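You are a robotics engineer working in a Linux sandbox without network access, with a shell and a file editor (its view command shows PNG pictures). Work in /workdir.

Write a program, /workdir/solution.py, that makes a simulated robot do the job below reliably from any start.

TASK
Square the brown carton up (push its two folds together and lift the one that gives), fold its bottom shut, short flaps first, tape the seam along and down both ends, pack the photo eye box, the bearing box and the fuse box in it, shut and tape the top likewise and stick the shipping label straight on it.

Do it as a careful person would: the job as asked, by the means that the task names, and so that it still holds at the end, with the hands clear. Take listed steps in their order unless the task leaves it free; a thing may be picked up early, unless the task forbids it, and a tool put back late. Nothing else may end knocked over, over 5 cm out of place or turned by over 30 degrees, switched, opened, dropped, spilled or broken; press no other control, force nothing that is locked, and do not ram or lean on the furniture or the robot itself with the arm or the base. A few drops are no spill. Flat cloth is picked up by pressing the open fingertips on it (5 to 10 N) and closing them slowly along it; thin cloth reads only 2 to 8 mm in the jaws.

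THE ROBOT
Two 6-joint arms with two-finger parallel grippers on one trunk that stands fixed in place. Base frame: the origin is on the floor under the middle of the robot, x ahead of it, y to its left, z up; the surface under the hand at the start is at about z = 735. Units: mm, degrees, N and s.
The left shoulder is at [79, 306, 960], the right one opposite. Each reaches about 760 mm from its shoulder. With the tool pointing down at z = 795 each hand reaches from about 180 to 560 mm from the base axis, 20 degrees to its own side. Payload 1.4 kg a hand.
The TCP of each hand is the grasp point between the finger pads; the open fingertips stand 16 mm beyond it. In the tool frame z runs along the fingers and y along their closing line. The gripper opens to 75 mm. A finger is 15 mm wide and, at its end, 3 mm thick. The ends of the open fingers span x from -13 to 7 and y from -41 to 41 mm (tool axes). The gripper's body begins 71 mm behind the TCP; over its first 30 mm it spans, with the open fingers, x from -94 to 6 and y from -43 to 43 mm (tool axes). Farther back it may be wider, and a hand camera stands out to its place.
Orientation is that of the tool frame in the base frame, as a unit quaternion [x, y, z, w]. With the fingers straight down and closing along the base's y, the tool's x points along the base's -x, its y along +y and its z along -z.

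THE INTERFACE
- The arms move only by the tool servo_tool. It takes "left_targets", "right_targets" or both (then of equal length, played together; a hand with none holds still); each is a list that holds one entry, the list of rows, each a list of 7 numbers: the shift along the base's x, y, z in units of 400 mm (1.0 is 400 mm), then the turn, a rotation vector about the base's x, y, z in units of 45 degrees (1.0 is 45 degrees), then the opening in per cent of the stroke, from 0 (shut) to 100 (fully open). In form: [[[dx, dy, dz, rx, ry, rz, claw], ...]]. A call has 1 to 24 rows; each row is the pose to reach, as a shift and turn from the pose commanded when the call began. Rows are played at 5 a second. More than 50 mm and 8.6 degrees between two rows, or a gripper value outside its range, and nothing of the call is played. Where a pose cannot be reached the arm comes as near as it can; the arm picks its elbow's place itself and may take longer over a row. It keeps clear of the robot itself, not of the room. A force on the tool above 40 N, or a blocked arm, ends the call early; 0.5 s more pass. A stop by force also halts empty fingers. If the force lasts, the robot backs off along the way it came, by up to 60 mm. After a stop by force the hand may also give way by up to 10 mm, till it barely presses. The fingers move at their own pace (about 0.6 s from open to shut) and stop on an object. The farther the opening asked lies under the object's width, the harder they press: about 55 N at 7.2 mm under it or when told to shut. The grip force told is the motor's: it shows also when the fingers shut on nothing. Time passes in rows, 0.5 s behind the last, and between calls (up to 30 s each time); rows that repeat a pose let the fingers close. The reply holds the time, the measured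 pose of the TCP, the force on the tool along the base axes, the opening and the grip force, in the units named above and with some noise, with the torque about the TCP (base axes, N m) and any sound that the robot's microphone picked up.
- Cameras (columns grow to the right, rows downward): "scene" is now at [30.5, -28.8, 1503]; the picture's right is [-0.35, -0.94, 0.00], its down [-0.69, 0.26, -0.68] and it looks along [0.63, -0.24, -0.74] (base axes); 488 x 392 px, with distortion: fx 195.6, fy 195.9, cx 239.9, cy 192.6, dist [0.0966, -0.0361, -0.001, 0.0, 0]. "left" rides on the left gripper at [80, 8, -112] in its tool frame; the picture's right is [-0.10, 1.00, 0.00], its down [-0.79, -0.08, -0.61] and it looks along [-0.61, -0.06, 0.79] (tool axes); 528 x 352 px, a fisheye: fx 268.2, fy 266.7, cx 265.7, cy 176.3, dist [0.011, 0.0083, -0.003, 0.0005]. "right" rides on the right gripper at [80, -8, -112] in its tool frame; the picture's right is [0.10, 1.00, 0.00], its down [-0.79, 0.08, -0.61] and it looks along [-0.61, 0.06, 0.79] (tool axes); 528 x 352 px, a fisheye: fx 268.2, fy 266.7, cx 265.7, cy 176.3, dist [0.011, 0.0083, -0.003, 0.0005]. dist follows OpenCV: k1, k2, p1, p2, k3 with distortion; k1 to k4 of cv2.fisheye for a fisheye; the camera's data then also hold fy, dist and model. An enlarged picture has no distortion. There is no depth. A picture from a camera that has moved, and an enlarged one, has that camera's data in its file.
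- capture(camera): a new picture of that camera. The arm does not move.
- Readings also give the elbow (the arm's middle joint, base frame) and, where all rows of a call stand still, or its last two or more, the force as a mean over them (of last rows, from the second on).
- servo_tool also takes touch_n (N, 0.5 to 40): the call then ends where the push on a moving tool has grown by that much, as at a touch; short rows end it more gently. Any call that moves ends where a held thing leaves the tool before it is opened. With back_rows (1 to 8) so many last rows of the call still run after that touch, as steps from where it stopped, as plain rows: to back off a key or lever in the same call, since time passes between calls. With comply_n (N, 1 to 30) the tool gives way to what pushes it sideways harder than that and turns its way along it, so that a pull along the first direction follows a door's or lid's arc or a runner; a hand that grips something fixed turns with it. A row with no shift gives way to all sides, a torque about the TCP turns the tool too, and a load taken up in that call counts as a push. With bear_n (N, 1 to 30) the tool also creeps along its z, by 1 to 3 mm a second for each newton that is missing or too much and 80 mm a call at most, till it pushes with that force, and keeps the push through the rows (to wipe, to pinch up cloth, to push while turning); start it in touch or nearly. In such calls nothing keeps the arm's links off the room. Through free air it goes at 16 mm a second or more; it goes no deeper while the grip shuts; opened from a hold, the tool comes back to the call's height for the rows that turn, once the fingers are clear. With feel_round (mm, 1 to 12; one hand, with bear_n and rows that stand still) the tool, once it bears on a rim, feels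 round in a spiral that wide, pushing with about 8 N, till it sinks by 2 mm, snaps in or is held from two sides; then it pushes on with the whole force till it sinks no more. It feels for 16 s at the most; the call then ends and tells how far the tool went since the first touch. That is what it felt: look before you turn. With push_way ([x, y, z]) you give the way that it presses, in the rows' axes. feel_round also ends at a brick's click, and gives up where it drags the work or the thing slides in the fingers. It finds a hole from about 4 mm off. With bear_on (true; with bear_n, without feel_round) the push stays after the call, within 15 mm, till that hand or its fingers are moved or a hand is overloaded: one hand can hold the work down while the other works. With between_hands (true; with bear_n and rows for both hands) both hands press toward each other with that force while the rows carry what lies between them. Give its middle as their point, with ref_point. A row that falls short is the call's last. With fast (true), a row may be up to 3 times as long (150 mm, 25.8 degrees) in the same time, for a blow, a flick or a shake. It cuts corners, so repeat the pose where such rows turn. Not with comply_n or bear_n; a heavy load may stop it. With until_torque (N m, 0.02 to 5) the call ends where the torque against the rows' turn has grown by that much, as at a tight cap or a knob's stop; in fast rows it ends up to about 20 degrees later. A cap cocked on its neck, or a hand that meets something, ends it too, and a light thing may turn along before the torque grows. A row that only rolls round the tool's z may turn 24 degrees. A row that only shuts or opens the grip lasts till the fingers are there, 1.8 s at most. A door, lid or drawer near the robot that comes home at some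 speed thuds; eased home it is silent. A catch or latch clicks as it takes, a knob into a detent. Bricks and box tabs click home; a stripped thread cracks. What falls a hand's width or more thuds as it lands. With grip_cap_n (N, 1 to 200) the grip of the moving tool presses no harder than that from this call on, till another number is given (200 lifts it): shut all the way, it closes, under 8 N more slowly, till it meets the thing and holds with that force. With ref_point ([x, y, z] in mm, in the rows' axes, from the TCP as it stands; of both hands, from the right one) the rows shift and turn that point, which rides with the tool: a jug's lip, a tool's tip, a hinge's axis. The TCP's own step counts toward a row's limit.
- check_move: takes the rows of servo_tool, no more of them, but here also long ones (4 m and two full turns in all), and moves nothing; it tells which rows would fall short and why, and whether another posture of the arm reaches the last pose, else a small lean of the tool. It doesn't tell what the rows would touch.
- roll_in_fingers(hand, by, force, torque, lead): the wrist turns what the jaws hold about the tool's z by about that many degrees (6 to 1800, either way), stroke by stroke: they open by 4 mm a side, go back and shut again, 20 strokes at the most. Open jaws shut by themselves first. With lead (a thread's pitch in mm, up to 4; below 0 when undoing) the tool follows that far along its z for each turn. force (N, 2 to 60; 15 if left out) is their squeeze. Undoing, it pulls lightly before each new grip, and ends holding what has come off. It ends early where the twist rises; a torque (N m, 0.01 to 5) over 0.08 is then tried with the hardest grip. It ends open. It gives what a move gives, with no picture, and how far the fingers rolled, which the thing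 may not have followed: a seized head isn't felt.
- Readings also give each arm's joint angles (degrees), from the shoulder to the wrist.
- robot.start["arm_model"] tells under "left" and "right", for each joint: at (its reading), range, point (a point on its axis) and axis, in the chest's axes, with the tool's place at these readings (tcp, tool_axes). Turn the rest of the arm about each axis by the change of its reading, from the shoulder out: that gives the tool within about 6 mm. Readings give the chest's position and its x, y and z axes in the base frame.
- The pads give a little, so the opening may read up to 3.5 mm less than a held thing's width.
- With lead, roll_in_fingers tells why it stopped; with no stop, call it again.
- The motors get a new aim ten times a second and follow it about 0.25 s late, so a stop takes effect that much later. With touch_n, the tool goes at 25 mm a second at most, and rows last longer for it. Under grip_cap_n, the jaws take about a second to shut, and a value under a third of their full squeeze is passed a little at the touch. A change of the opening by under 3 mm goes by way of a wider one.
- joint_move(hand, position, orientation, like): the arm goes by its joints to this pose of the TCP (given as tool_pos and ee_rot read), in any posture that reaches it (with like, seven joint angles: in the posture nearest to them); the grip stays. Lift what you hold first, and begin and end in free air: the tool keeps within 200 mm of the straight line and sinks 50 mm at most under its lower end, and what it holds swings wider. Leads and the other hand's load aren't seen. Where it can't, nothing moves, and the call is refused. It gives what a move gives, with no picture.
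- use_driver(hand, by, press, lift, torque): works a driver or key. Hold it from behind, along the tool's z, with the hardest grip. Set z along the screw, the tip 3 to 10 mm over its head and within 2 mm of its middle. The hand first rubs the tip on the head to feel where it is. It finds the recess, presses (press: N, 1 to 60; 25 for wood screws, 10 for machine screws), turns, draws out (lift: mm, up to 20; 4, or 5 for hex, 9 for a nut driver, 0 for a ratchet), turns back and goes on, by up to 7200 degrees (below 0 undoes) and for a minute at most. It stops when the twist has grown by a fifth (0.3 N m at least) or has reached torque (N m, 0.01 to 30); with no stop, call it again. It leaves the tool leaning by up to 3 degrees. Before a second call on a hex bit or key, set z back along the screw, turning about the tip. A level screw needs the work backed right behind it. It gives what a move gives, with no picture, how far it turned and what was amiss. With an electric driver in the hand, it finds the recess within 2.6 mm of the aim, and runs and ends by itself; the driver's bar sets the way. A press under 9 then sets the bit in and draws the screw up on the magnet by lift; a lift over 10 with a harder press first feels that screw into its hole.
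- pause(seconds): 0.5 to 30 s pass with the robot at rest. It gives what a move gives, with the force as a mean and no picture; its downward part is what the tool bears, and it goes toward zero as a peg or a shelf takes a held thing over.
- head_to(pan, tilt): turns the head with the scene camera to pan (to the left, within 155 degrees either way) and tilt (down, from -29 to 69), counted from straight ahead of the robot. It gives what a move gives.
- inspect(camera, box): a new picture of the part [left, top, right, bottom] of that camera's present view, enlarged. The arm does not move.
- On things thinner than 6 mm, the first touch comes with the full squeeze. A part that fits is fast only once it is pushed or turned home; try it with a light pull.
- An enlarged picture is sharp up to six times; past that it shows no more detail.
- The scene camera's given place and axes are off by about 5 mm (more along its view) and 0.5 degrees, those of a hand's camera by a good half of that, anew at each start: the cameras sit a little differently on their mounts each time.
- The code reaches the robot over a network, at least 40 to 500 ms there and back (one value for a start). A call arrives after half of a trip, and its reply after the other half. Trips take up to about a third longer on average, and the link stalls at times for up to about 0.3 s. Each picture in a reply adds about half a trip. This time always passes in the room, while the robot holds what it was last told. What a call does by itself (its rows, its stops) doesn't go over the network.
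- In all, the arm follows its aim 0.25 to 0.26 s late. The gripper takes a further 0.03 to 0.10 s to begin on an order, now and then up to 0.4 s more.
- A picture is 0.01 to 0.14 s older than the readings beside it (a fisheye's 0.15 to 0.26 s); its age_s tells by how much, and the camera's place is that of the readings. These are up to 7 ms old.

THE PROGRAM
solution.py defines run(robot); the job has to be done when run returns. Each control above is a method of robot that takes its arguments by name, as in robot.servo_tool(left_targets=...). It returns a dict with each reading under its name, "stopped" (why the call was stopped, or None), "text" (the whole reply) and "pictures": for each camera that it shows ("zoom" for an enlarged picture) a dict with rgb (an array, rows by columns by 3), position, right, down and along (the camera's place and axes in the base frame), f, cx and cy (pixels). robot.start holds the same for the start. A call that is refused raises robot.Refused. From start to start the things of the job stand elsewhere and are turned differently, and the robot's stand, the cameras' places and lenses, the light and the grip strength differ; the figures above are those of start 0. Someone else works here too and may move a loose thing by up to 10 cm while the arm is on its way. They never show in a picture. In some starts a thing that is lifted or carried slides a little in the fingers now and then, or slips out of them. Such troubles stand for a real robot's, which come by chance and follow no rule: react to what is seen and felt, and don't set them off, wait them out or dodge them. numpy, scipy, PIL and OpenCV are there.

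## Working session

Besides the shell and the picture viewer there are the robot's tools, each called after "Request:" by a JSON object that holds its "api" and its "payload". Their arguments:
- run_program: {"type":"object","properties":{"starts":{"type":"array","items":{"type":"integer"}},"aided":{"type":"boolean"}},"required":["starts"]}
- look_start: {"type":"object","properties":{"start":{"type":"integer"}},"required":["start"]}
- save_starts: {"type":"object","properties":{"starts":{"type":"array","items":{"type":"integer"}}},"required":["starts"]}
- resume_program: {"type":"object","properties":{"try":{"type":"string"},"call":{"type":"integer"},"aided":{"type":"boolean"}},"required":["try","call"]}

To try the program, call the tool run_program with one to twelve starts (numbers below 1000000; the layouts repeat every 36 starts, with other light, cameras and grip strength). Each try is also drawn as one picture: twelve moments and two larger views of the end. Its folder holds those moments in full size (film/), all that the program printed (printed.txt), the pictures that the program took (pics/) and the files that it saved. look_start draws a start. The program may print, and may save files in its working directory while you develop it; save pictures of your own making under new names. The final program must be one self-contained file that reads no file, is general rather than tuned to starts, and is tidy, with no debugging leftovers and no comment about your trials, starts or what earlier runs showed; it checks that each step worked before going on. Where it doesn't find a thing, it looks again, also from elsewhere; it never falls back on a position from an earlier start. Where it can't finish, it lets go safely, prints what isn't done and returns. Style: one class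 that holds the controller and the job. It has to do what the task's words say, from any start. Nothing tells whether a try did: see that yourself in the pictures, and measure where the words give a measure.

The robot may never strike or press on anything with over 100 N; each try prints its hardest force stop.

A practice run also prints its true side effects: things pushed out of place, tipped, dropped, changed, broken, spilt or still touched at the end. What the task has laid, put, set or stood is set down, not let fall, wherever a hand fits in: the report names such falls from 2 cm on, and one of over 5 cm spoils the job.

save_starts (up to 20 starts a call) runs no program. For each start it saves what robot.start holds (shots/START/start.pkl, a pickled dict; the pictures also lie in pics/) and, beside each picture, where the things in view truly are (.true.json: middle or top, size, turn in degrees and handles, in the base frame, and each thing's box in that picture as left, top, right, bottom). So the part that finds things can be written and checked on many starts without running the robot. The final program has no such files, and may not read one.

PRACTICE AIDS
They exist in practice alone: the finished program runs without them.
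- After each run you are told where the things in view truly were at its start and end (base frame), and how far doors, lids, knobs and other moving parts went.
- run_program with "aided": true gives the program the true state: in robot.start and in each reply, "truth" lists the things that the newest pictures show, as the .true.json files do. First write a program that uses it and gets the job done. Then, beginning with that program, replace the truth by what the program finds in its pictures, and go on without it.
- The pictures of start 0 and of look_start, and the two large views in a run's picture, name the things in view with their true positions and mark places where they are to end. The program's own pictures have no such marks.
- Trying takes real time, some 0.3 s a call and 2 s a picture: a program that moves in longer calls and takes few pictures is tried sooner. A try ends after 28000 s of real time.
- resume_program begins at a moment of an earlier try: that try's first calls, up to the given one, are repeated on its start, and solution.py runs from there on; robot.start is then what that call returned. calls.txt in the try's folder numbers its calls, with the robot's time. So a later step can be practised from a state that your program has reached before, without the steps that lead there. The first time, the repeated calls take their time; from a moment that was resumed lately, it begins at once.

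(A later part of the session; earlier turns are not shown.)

View /workdir/v/m.png

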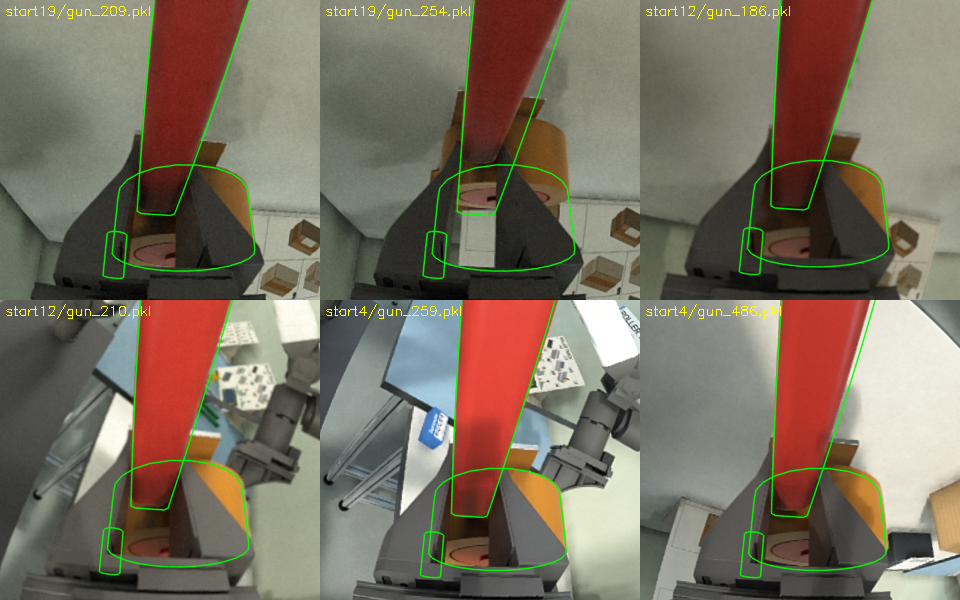

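```bash
cd /workdir && wc src/* && cat src/a_geo.py src/b_see.py src/c_shapes.py
```

```text
   158    815   5915 src/a_geo.py
   186   1227   9319 src/b_see.py
   149   1094   7942 src/c_shapes.py
   457   3735  24102 src/d_ways.py
   290   1965  17565 src/e_arms.py
   232   1488  13914 src/f_look.py
   455   2715  25351 src/g_job.py
   155    899   8574 src/h_pack.py
  2082  13938 112682 total
"""Squares up a carton, tapes its bottom, packs three boxes, tapes its top and labels it.

Units are mm, degrees, N and s. Poses are 4 x 4 matrices in the base frame, and most functions
take stacks of them. A hand's pose is that of its fingertips.
"""
import itertools
import re
from collections import namedtuple
from contextlib import contextmanager, suppress

import cv2
import numpy as np
from scipy.ndimage import map_coordinates
from scipy.optimize import least_squares
from scipy.spatial.transform import Rotation

X, Y, Z = np.eye(3)
SIDE = {'left': 1, 'right': -1}
TABLE = 735.


# ---------------------------------------------------------------- geometry

def cos(degrees):
    return np.cos(np.radians(degrees))


def sin(degrees):
    return np.sin(np.radians(degrees))


def bearing(x, y):
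    return np.degrees(np.arctan2(y, x))


def wrap(angle, period=360):
    return (angle + period / 2) % period - period / 2


def length(vectors):
    return np.linalg.norm(vectors, axis=-1)


def shift(x=0., y=0., z=0.):
    pose = np.tile(np.eye(4), np.broadcast(x, y, z).shape + (1, 1))
    pose[..., 0, 3], pose[..., 1, 3], pose[..., 2, 3] = x, y, z
    return pose


def turn(axis, degrees):
    skew = np.zeros((4, 4))
    skew[:3, :3] = np.cross(np.eye(3), axis)
    return np.eye(4) + np.multiply.outer(sin(degrees), skew) + np.multiply.outer(1 - cos(degrees), skew @ skew)


def shear(degrees):
    return np.array([[1, sin(degrees), 0, 0], [0, cos(degrees), 0, 0], [0, 0, 1, 0], [0, 0, 0, 1]])


def nudge(six):
    """The pose given by a shift and a rotation vector."""
    pose = shift(*six[:3])
    pose[:3, :3] = Rotation.from_rotvec(six[3:], degrees=True).as_matrix()
    return pose


def six_of(pose):
    return np.r_[pose[:3, 3], Rotation.from_matrix(pose[:3, :3]).as_rotvec(degrees=True)]


def on_table(x, y, yaw):
    return shift(x, y, TABLE) @ turn(Z, yaw)


def origin(pose):
    return pose[..., :3, 3]


def carry(pose, points):
    """Points given in the frame of a pose, in the frame that the pose is given in."""
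    return points @ np.swapaxes(pose[..., :3, :3], -1, -2) + pose[..., None, :3, 3]


def direct(pose, vector):
    return (pose[..., :3, :3] @ np.asarray(vector, float)[..., None])[..., 0]


inverse = np.linalg.inv
DOWN = turn(Y, 180)


# ---------------------------------------------------------------- the arms

TIP = 16.                                            # fingertips beyond the TCP
UPPER_ARM, FOREARM, ELBOW_RISE, WRIST, HAND, HAND_OFFSET = 264., 245., 60., 74., 166.3 + TIP, 44.
JOINT_AXES = (Z, Y, Y, Y, Z, X)
JOINT_LOW = np.array([-148, -88, 18, -88, -88, -118.])
JOINT_HIGH = np.array([148, 118, 175, 88, 88, 118.])
STIFFNESS = np.radians([80, 80, 80, 10, 10, 10])     # N m a degree, of the motors
FLEX = np.array([0, .05, .05, .5, .4, 0])            # degrees a N m that the readings miss
MOST_LAG = 102.                                      # an arm that lags much more is taken for blocked
LINK_MASSES = np.array([1.4, 1., .45, .35, .65])
LINKS = (shift(), shift(20), shift(z=UPPER_ARM) @ turn(Y, -90), shift(FOREARM, 0, ELBOW_RISE), shift(WRIST), shift())
LAST_LINK = shift(HAND, 0, -HAND_OFFSET) @ turn(Y, 90)


def arm_frames(hand, joints):
    """The poses of the six joints and of the fingertips."""
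    frames = [shift(60, 300 * SIDE[hand], 960)]
    for link, axis, angle in zip(LINKS, JOINT_AXES, np.moveaxis(joints, -1, 0)):
        frames.append(frames[-1] @ link @ turn(axis, angle))
    return frames[1:] + [frames[-1] @ LAST_LINK]


def solve_arm(hand, pose):
    """The joints for a pose, and how far they are from their limits (negative: out of reach)."""
    wrist = origin(pose @ inverse(LAST_LINK)) - [60, 300 * SIDE[hand], 960]
    yaw = bearing(wrist[..., 0], wrist[..., 1])
    local = turn(Z, -yaw) @ pose @ turn(Y, -90)
    pitch = wrap(bearing(local[..., 0, 0], -local[..., 2, 0]) - 60) + 60
    swing = np.degrees(np.arcsin(np.clip(local[..., 1, 0], -1, 1)))
    rest = turn(Z, -swing) @ turn(Y, -pitch) @ local
    out = length(wrist[..., :2]) - 20 - WRIST * cos(pitch)
    up = wrist[..., 2] + WRIST * sin(pitch)
    a, b, c = UPPER_ARM, np.hypot(FOREARM, ELBOW_RISE), np.hypot(out, up)
    shoulder = bearing(up, out) - np.degrees(np.arccos(np.clip((a * a + c * c - b * b) / (2 * a * c), -1, 1)))
    elbow = bearing(FOREARM, ELBOW_RISE) + np.degrees(np.arccos(np.clip((c * c - a * a - b * b) / (2 * a * b), -1, 1)))
    roll = bearing(rest[..., 1, 1], rest[..., 2, 1])
    joints = np.stack([yaw, shoulder, elbow, pitch - shoulder - elbow + 90, swing, roll], -1)
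    room = np.minimum(joints - JOINT_LOW, JOINT_HIGH - joints).min(-1)
    return joints, np.minimum(room, (a + b - c) / 2)


def levers(frames):
    """The axes of the joints, and how far the fingertips move for a radian of each."""
    axes = np.stack([direct(frame, axis) for frame, axis in zip(frames, JOINT_AXES)], -2)
    return axes, np.cross(axes, np.stack([origin(frames[6]) - origin(frame) for frame in frames[:6]], -2))


def sag(frames):
    """How far the arm's own weight bends each joint beyond its reading."""
    at = [origin(frame) for frame in frames]
    centres = np.stack([(at[1] + at[2]) / 2, (at[2] + at[3]) / 2, at[4], origin(frames[5] @ shift(25)),
                        origin(frames[6] @ shift(-HAND_OFFSET, 0, -111))], -2)
    torques = []
    for k, (frame, axis) in enumerate(zip(frames, JOINT_AXES)):
        borne = slice(max(k - 1, 0), None)
        lever = LINK_MASSES[borne] @ (centres[..., borne, :] - at[k][..., None, :])
        torques.append((direct(frame, axis) * np.cross(lever, -9.81 * Z)).sum(-1))
    return np.stack(torques, -1) / 1000 * FLEX


def true_pose(hand, joints, errors):
    """Where the fingertips are at these readings; errors holds six joint offsets and a shift."""
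    bent = joints + errors[:6] + sag(arm_frames(hand, joints))
    return shift(*errors[6:9]) @ arm_frames(hand, bent)[-1]


# ---------------------------------------------------------------- pictures
# A shape is a list of convex parts, each a colour and its corner points.

# direction in the plane of log(R/B) and log(G/sqrt(RB)), its tolerance, and full strength
HUES = {'card': (2, 16, .46), 'blue': (180, 25, .6), 'green': (118, 28, .4), 'yellow': (19, 7, 1.),
        'amber': (8, 8, .8), 'red': (-22, 12, .65)}
BLEED = .35                                          # pixels by which blur widens a coloured thing


def view_of(picture):
    """A picture with its camera's pose and its colours set against the grey of the room."""
    logs = np.log(cv2.GaussianBlur(picture['rgb'].astype(np.float32), (0, 0), .7) + 6)
    red, green, blue = np.moveaxis(logs, -1, 0)
    chroma, light = red - blue + 1j * (green - (red + blue) / 2), np.exp(logs.mean(-1))
    grey = chroma[(abs(chroma - .03j) < .25) & (light > 40)]
    if grey.size:
        chroma -= np.median(grey.real) + 1j * np.median(grey.imag)
    pose = np.eye(4)
    pose[:3] = np.column_stack([picture[key] for key in ('right', 'down', 'along', 'position')])
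    return dict(picture, pose=pose, chroma=chroma, light=light, tints={})


def tint(view, colour):
    """How much each pixel has of a colour, from 0 to 1; white is on a scale of ratios with no ends."""
    if colour not in view['tints']:
        if colour == 'white':
            print_size = np.ones((1 + 2 * int(view['f'] / 350),) * 2, np.uint8)
            amount = np.log(cv2.morphologyEx(view['light'], cv2.MORPH_CLOSE, print_size)) / 1.3
        elif colour == 'black':
            amount = np.clip(2.2 - 3 * view['light'] / np.median(view['light']), 0, 1)
        else:
            hue, tolerance, strength = HUES[colour]
            along = view['chroma'] * np.exp(-1j * np.radians(hue))
            stray = abs(along.imag) - along.real * sin(tolerance)
            amount = np.clip(along.real / strength, 0, 1) * np.clip(1 - stray / .06, 0, 1)
        view['tints'][colour] = amount.astype(np.float32)
    return view['tints'][colour]


def project(view, points):
    x, y, z = np.moveaxis((points - origin(view['pose'])) @ view['pose'][:3, :3], -1, 0)
    off, k = np.hypot(x, y) + 1e-9, view.get('dist')
    if view.get('model') == 'fisheye':
        angle = np.arctan2(off, z)
        radius = angle * np.polyval([*k[3::-1], 1], angle ** 2)
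    else:
        radius = off / np.maximum(z, 1)
        if k is not None:
            radius = radius * np.polyval([k[1], k[0], 1], radius ** 2)
    return np.stack([view['cx'] + view['f'] * x * radius / off,
                     view['cy'] + view.get('fy', view['f']) * y * radius / off], -1)


def sample(image, pixels, outside=0.):
    return map_coordinates(image, [pixels[..., 1], pixels[..., 0]], order=1, cval=outside)


def outline(view, corners, spacing=4):
    """Points round the outline of a convex part, as weights of its corners."""
    rays = corners - origin(view['pose'])
    ahead = rays.mean(0)
    across = np.cross(ahead, view['pose'][:3, 1])
    flat = rays @ np.column_stack([across * length(ahead), np.cross(ahead, across)]) / (rays @ ahead)[:, None]
    ring = cv2.convexHull(flat.astype(np.float32), returnPoints=False)[:, 0]
    pixels, eye, weights = project(view, corners), np.eye(len(corners)), []
    for a, b in zip(ring, np.roll(ring, -1)):
        steps = 1 + int(min(length(pixels[a] - pixels[b]), 600) / spacing)
        weights.append(eye[a] + np.outer(np.arange(steps) / steps, eye[b] - eye[a]))
    return np.concatenate(weights)


def paint(view, shape):
    """The pixels that a shape covers."""
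    mask = np.zeros(view['light'].shape, np.uint8)
    for _, corners in shape:
        if view.get('model') == 'fisheye':
            ring = project(view, outline(view, corners, 15) @ corners)
        else:
            ring = cv2.convexHull(project(view, corners).astype(np.float32))
        cv2.fillPoly(mask, [np.round(ring * 16).astype(np.int32)], 1, shift=4)
    return mask


def agreement(view, shape):
    """Pixels of the right colour under a shape, less a share for those of a wrong one."""
    total = 0
    for colour in {colour for colour, _ in shape}:
        mask = paint(view, [part for part in shape if part[0] == colour])
        total += (cv2.mean(tint(view, colour), mask)[0] - .35) * cv2.countNonZero(mask)
    return total


def climb(score, start, steps, halvings=3):
    """Pattern search for the values with the best score."""
    best, top = np.array(start, float), score(start)
    for moves in (np.diag(steps)[np.nonzero(steps)] / 2 ** k for k in range(halvings + 1)):
        for _ in range(12):
            before = top
            for move in (*moves, *-moves):
                trial = score(best + move)
                if trial > top:
                    best, top = best + move, trial
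            if top == before:
                break
    return best, top


def find_edges(view, shape, reach):
    """Looks across a shape's outline for its colours' edges, up to reach pixels off.

    Gives a function that tells how far another view and shape miss them, and how many were sought.
    """
    mask, found, sought = paint(view, shape).astype(np.float32), [], 0
    offsets = np.arange(-reach - 2.5, reach + 2.6, .5)
    for colour, corners in shape:
        weights = outline(view, corners)
        ends = project(view, weights @ corners)
        along = np.roll(ends, -1, 0) - ends
        normals = along[:, ::-1] * [1, -1] / (length(along)[:, None] + 1e-9)
        weights = (weights + np.roll(weights, -1, 0)) / 2
        pixels = project(view, weights @ corners)
        free = (sample(mask, pixels + 2.5 * normals, 1.) < .2) & (length(along) > 1.5)
        weights, pixels, normals = weights[free], pixels[free], normals[free]
        profile = sample(tint(view, colour), pixels[:, None] + offsets[:, None] * normals[:, None], np.nan)
        sums = np.lib.stride_tricks.sliding_window_view(profile, 4, axis=1).mean(-1)
        drop = np.nan_to_num(sums[:, :-5] - sums[:, 5:])
        at = 1 + (drop * (1 - .25 * abs(offsets[4:-4]) / reach))[:, 1:-1].argmax(1)
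        before, peak, after = (drop[np.arange(len(at)), at + k] for k in (-1, 0, 1))
        off = offsets[at + 4] - BLEED + np.clip((after - before) / (4 * (2 * peak - before - after) + 1e-9), -.5, .5)
        good = peak > .25
        found.append((weights[good], (pixels + off[:, None] * normals)[good], normals[good]))
        sought += len(good)
    targets, normals = (np.concatenate([entry[k] for entry in found]) for k in (1, 2))

    def misses(view, shape):
        points = np.concatenate([entry[0] @ corners for entry, (_, corners) in zip(found, shape)])
        return ((project(view, points) - targets) * normals).sum(1)
    return misses, sought


def fit(model, start, spread, reaches=(8, 4, 2, 2)):
    """Fits values, known to be within about spread of start, so that outlines meet their edges.

    model(values) gives pairs of a view and a shape. The result is the values, the share of the
    outlines that was met, and the information matrix.
    """
    start, spread = np.array(start, float), np.array(spread, float)
    values = start
    for reach in reaches:
        edges = [find_edges(view, shape, reach) for view, shape in model(values)]
        now, *beside = (np.concatenate([misses(*pair) for (misses, _), pair in zip(edges, model(values + step))])
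                        for step in np.vstack([0 * spread, np.eye(len(spread)) * .01]))
        slopes, missed = (np.array(beside) - now) / .01, now
        for scale in np.geomspace(reach, max(.4, reach / 6), 5):
            weighted = slopes / (1 + (missed / scale) ** 2) / max(1, reach / 4) ** 2
            information = weighted @ slopes.T
            step = np.linalg.solve(information + np.diag(spread ** -2), (start - values) / spread ** 2 - weighted @ now)
            missed = now + step @ slopes
        values = values + step
    return values, (abs(missed) < 1.3).sum() / max(sum(sought for _, sought in edges), 20), information


def from_above(view, image, height, xs, ys):
    """An image of a view, laid out on a level plane; rows go with xs and columns with ys."""
    return sample(image, project(view, np.stack(np.broadcast_arrays(xs[:, None], ys, height), -1)), np.nan)


def face(view, shape, reach=70):
    """The view turned so that the colours of a shape fall on those in the picture."""
    score = 0
    for colour in {colour for colour, _ in shape} & set(HUES):
        mask = paint(view, [part for part in shape if part[0] == colour]).astype(np.float32)
        seen = np.pad(tint(view, colour) - .3, reach)
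        score = score + cv2.matchTemplate(seen, mask, cv2.TM_CCORR) / np.sqrt(mask.sum() + 200)
    down, right = np.degrees((np.array(np.unravel_index(score.argmax(), score.shape)) - reach) / view['f'])
    return dict(view, pose=view['pose'] @ nudge([0, 0, 0, down, -right, 0]))


def locate(view, shape):
    """The pose of a hand's camera from a shape whose place is known, the share met and the information."""
    view = face(view, shape)
    values, share, information = fit(lambda six: [(dict(view, pose=view['pose'] @ nudge(six)), shape)], np.zeros(6),
                                     (15, 15, 15, 3, 3, 3), (20, 12, 8, 4, 2, 2))
    return view['pose'] @ nudge(values), share, information


# ---------------------------------------------------------------- the things of the job

BOARD, CARTON_LENGTH, CARTON_WIDTH, FLAP, SLOT = 3.4, 220., 150., 75., 2.6
HALF_HEIGHTS = (51., 47.5, 51., 47.5)               # of the walls; the long ones come first and third
UPRIGHT, UPSIDE_DOWN = 54.4, 126.                    # heights of the carton's middle on its bottom and on its open top
FLAT = 2.2                                           # angle between the walls of the folded carton
Box = namedtuple('Box', 'colour long wide high weight berth')
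BOXES = {'photo eye box': Box('blue', 98., 48., 38., 1., (0, 36)),
         'bearing box': Box('green', 54., 54., 30., 2.2, (-38, -35)),
         'fuse box': Box('yellow', 66., 40., 26., .5, (39, -33))}
LABEL_LENGTH, LABEL_WIDTH, FEEDER_HEIGHT = 114., 76., 75.


def block(xs, ys, zs):
    return np.array(list(itertools.product(xs, ys, zs)), float)


def drum(x, y, radius, zs, sides=24):
    angles = np.arange(sides) * 360 / sides
    return np.concatenate([np.column_stack([x + radius * cos(angles), y + radius * sin(angles), z + 0 * angles])
                           for z in zs])


def placed(pose, shape):
    return [(colour, carry(pose, corners)) for colour, corners in shape]


def carton_shape(corner=90., upper=(0, 0, 0, 0), lower=(0, 0, 0, 0)):
    """The carton round its middle, x along its length; corner is the angle between its walls."""
    parts, across = [], np.array([cos(corner), sin(corner), 0]) * CARTON_WIDTH / 2
    for k, half in enumerate(HALF_HEIGHTS):
        middle, width = (X * CARTON_LENGTH / 2, CARTON_WIDTH) if k % 2 else (-across, CARTON_LENGTH)
        wall = turn(Z, 180 * (k // 2)) @ shift(*middle) @ turn(Z, corner * (k % 2))
        parts.append(carry(wall, block((-width / 2, width / 2), (-BOARD, 0), (-half, half))))
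        flap = block((SLOT - width / 2, width / 2 - SLOT), (-BOARD, 0), (0, FLAP))
        parts.append(carry(wall @ shift(z=half) @ turn(X, -upper[k]), flap))
        parts.append(carry(wall @ turn(Y, 180) @ shift(z=half) @ turn(X, -lower[k]), flap))
    return [('card', corners) for corners in parts]


def lying_shape(corner):
    """The carton on its lower long wall, round that wall's middle; x points to the folding side."""
    rise = shift(cos(corner) * CARTON_WIDTH / 2, 0, BOARD + sin(corner) * CARTON_WIDTH / 2)
    return placed(rise @ turn(X, 90), carton_shape(corner))


def standing(middle, short=0, long=(0, 0)):
    """The carton with its upper flaps at these angles, the left long one first; middle is UPRIGHT or UPSIDE_DOWN."""
    return placed(shift(z=middle), carton_shape(90, (long[1], short, long[0], short), [90 * (middle == UPRIGHT)] * 4))


SHUT, SPRUNG = 90, 48                                # angles of a flap that is held down and of one let go again
ON_END = placed(shift(z=CARTON_LENGTH / 2 + BOARD) @ turn(Y, 90), carton_shape(upper=[90] * 4))


def box_shape(box):
    return [(box.colour, block((-box.long / 2, box.long / 2), (-box.wide / 2, box.wide / 2), (0, box.high)))]


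def on_its_side(box):
    return box._replace(wide=box.high, high=box.wide)


# x points from the free end of the label to its far end
LABEL = [('white', block((-LABEL_LENGTH / 2, LABEL_LENGTH / 2), (-LABEL_WIDTH / 2, LABEL_WIDTH / 2), [FEEDER_HEIGHT]))]


# The tape gun's x runs from its handle to its roller, and its z along the roller.
GUN_REST, HANDLE = 29., 22.                          # height of its middle when it lies on the table; width of its handle
ROLLER, ROLLER_RADIUS = np.array([141.5, -50.5, 0]), 12.
GUN = [('red', np.vstack([block((-150, -21.5), (-28.5, -7.5), (-14, 14)), block((-148, -23.5), (-26, -10), (-16, 16))])),
       ('amber', drum(38, 8.5, 53.5, (-24.4, 24.4))), ('black', drum(*ROLLER[:2], 11.5, (-25, 25), 12))]

LEAFLET_FACE = shift(-96.5) @ turn(Y, 29) @ turn(Y, -90)
LEAFLET_PICTURES = np.array([[218, 151, 0], [228, 50, 0], [230, -50, 0], [232, -149, 0], [137, 150, 0], [140, 50, 0],
                             [130, -50, 0], [52, 100, 0], [58, -101, 0]], float)
LEAFLET = [('card', carry(LEAFLET_FACE, drum(x, y, 30, [0], 8))) for x, y, _ in LEAFLET_PICTURES]


def ring(x, y, z, middle=0):
    """Eight points round a rectangle."""
    return np.delete(block((middle - x, middle, middle + x), (-y, 0, y), [z]), 4, 0)


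def box_marks(box):
    return [(box.colour, ring(box.long / 2 + beyond, box.wide / 2 + beyond, box.high), weight)
            for beyond, weight in ((-4, 1), (30, -1))]


# What to look for from above: a colour, points of the thing, and whether it shows there or not.
MARKS = {
    'carton': [('card', ring(173, 114, 10, 75), 1), ('card', ring(200, 140, 10, 75), -1)],
    'tape gun': [('amber', drum(38, 8.5, 46, [53], 8), .5), ('red', block((-135, -90, -45, 38), [-16], [45]), .5),
                 ('red', block((-135, -90), (-75, 40), [45]), -.5), ('amber', drum(38, 8.5, 95, [53], 8), -.5)],
    'label': [('white', ring(42, 28, FEEDER_HEIGHT), 1), ('white', block((0, 35, 70), (-49, 49), [FEEDER_HEIGHT]), -.75),
              ('white', block([72], (-20, 20), [FEEDER_HEIGHT]), -.25)],
    'leaflet': [('card', carry(LEAFLET_FACE, LEAFLET_PICTURES), 1.3),
                ('card', carry(LEAFLET_FACE, LEAFLET_PICTURES + [0, -56, 0]), -.7),
                ('card', carry(LEAFLET_FACE, block((35, 70), (-175, -20, 20, 175), [0])), -.6)],
    **{name: box_marks(box) for name, box in BOXES.items()}}
SHAPES = {'tape gun': placed(shift(z=GUN_REST), GUN), 'label': LABEL, 'leaflet': LEAFLET}


def scan(view, marks, xs, ys, yaws):
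    """How well marks fit at best within these ranges, up to about 1, and at which place (x, y, yaw)."""
    step, border = 4, 80
    xs, ys = (np.arange(low - step * border, high + step * border, step) for low, high in (xs, ys))
    maps = {(colour, z): from_above(view, cv2.blur(tint(view, colour), (3, 3)), TABLE + z, xs, ys)
            for colour, z in {(colour, round(z, -1)) for colour, points, _ in marks for z in points[:, 2]}}
    best = 0., (0., 0., 0.)
    for yaw in yaws:
        score = 0
        for colour, points, weight in marks:
            for x, y, z in carry(turn(Z, yaw), points):
                i, j = round(x / step), round(y / step)
                score = score + weight / len(points) * maps[colour, round(z, -1)][border + i:i - border, border + j:j - border]
        i, j = np.unravel_index(np.nan_to_num(score).argmax(), score.shape)
        if score[i, j] > best[0]:
            best = score[i, j], (xs[border + i], ys[border + j], yaw)
    return best


def table_edges(view):
    """The x of the table's near edge, or of what hides it, and the y of its left edge."""
    def last_rise(light):
        rises = np.ma.masked_invalid(np.log(light[6:] / light[:-6]))
        strength = np.array([np.percentile(row.compressed(), 30) if row.count() > 15 else 0 for row in rises])
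        return np.nonzero(strength >= min(.3, .7 * strength.max()))[0][-1]
    grey = np.where(tint(view, 'card') > .6, np.nan, view['light'])
    xs, ys = np.arange(120, 460, 2.), np.arange(620, 150, -2.)
    near = xs[last_rise(from_above(view, grey, TABLE, xs, np.arange(-450, 240, 6.)))]
    return near, ys[last_rise(from_above(view, grey, TABLE, np.arange(near + 30, 800, 6), ys).T)]


def settle(view, thing, place):
    """The place of a thing with this shape, refined in a close view, and how well it fits."""
    def shape(values):
        return placed(on_table(*values), thing)
    if thing is not LABEL:
        place = climb(lambda values: agreement(view, shape(values)), place, (6, 6, 6))[0]
    return fit(lambda values: [(view, shape(values))], place, (10, 10, 10), (24, 12, 8, 4, 2, 2))[:2]


def slot_light(view, place):
    """How light the folded carton is where the slots between its flaps should be."""
    slots = carry(on_table(*place), block(range(32, 50, 2), np.r_[-120:-55:4, 58:120:4], [9]))
    return sample(view['light'], project(view, slots), 255).reshape(9, -1).mean(1).min()
```

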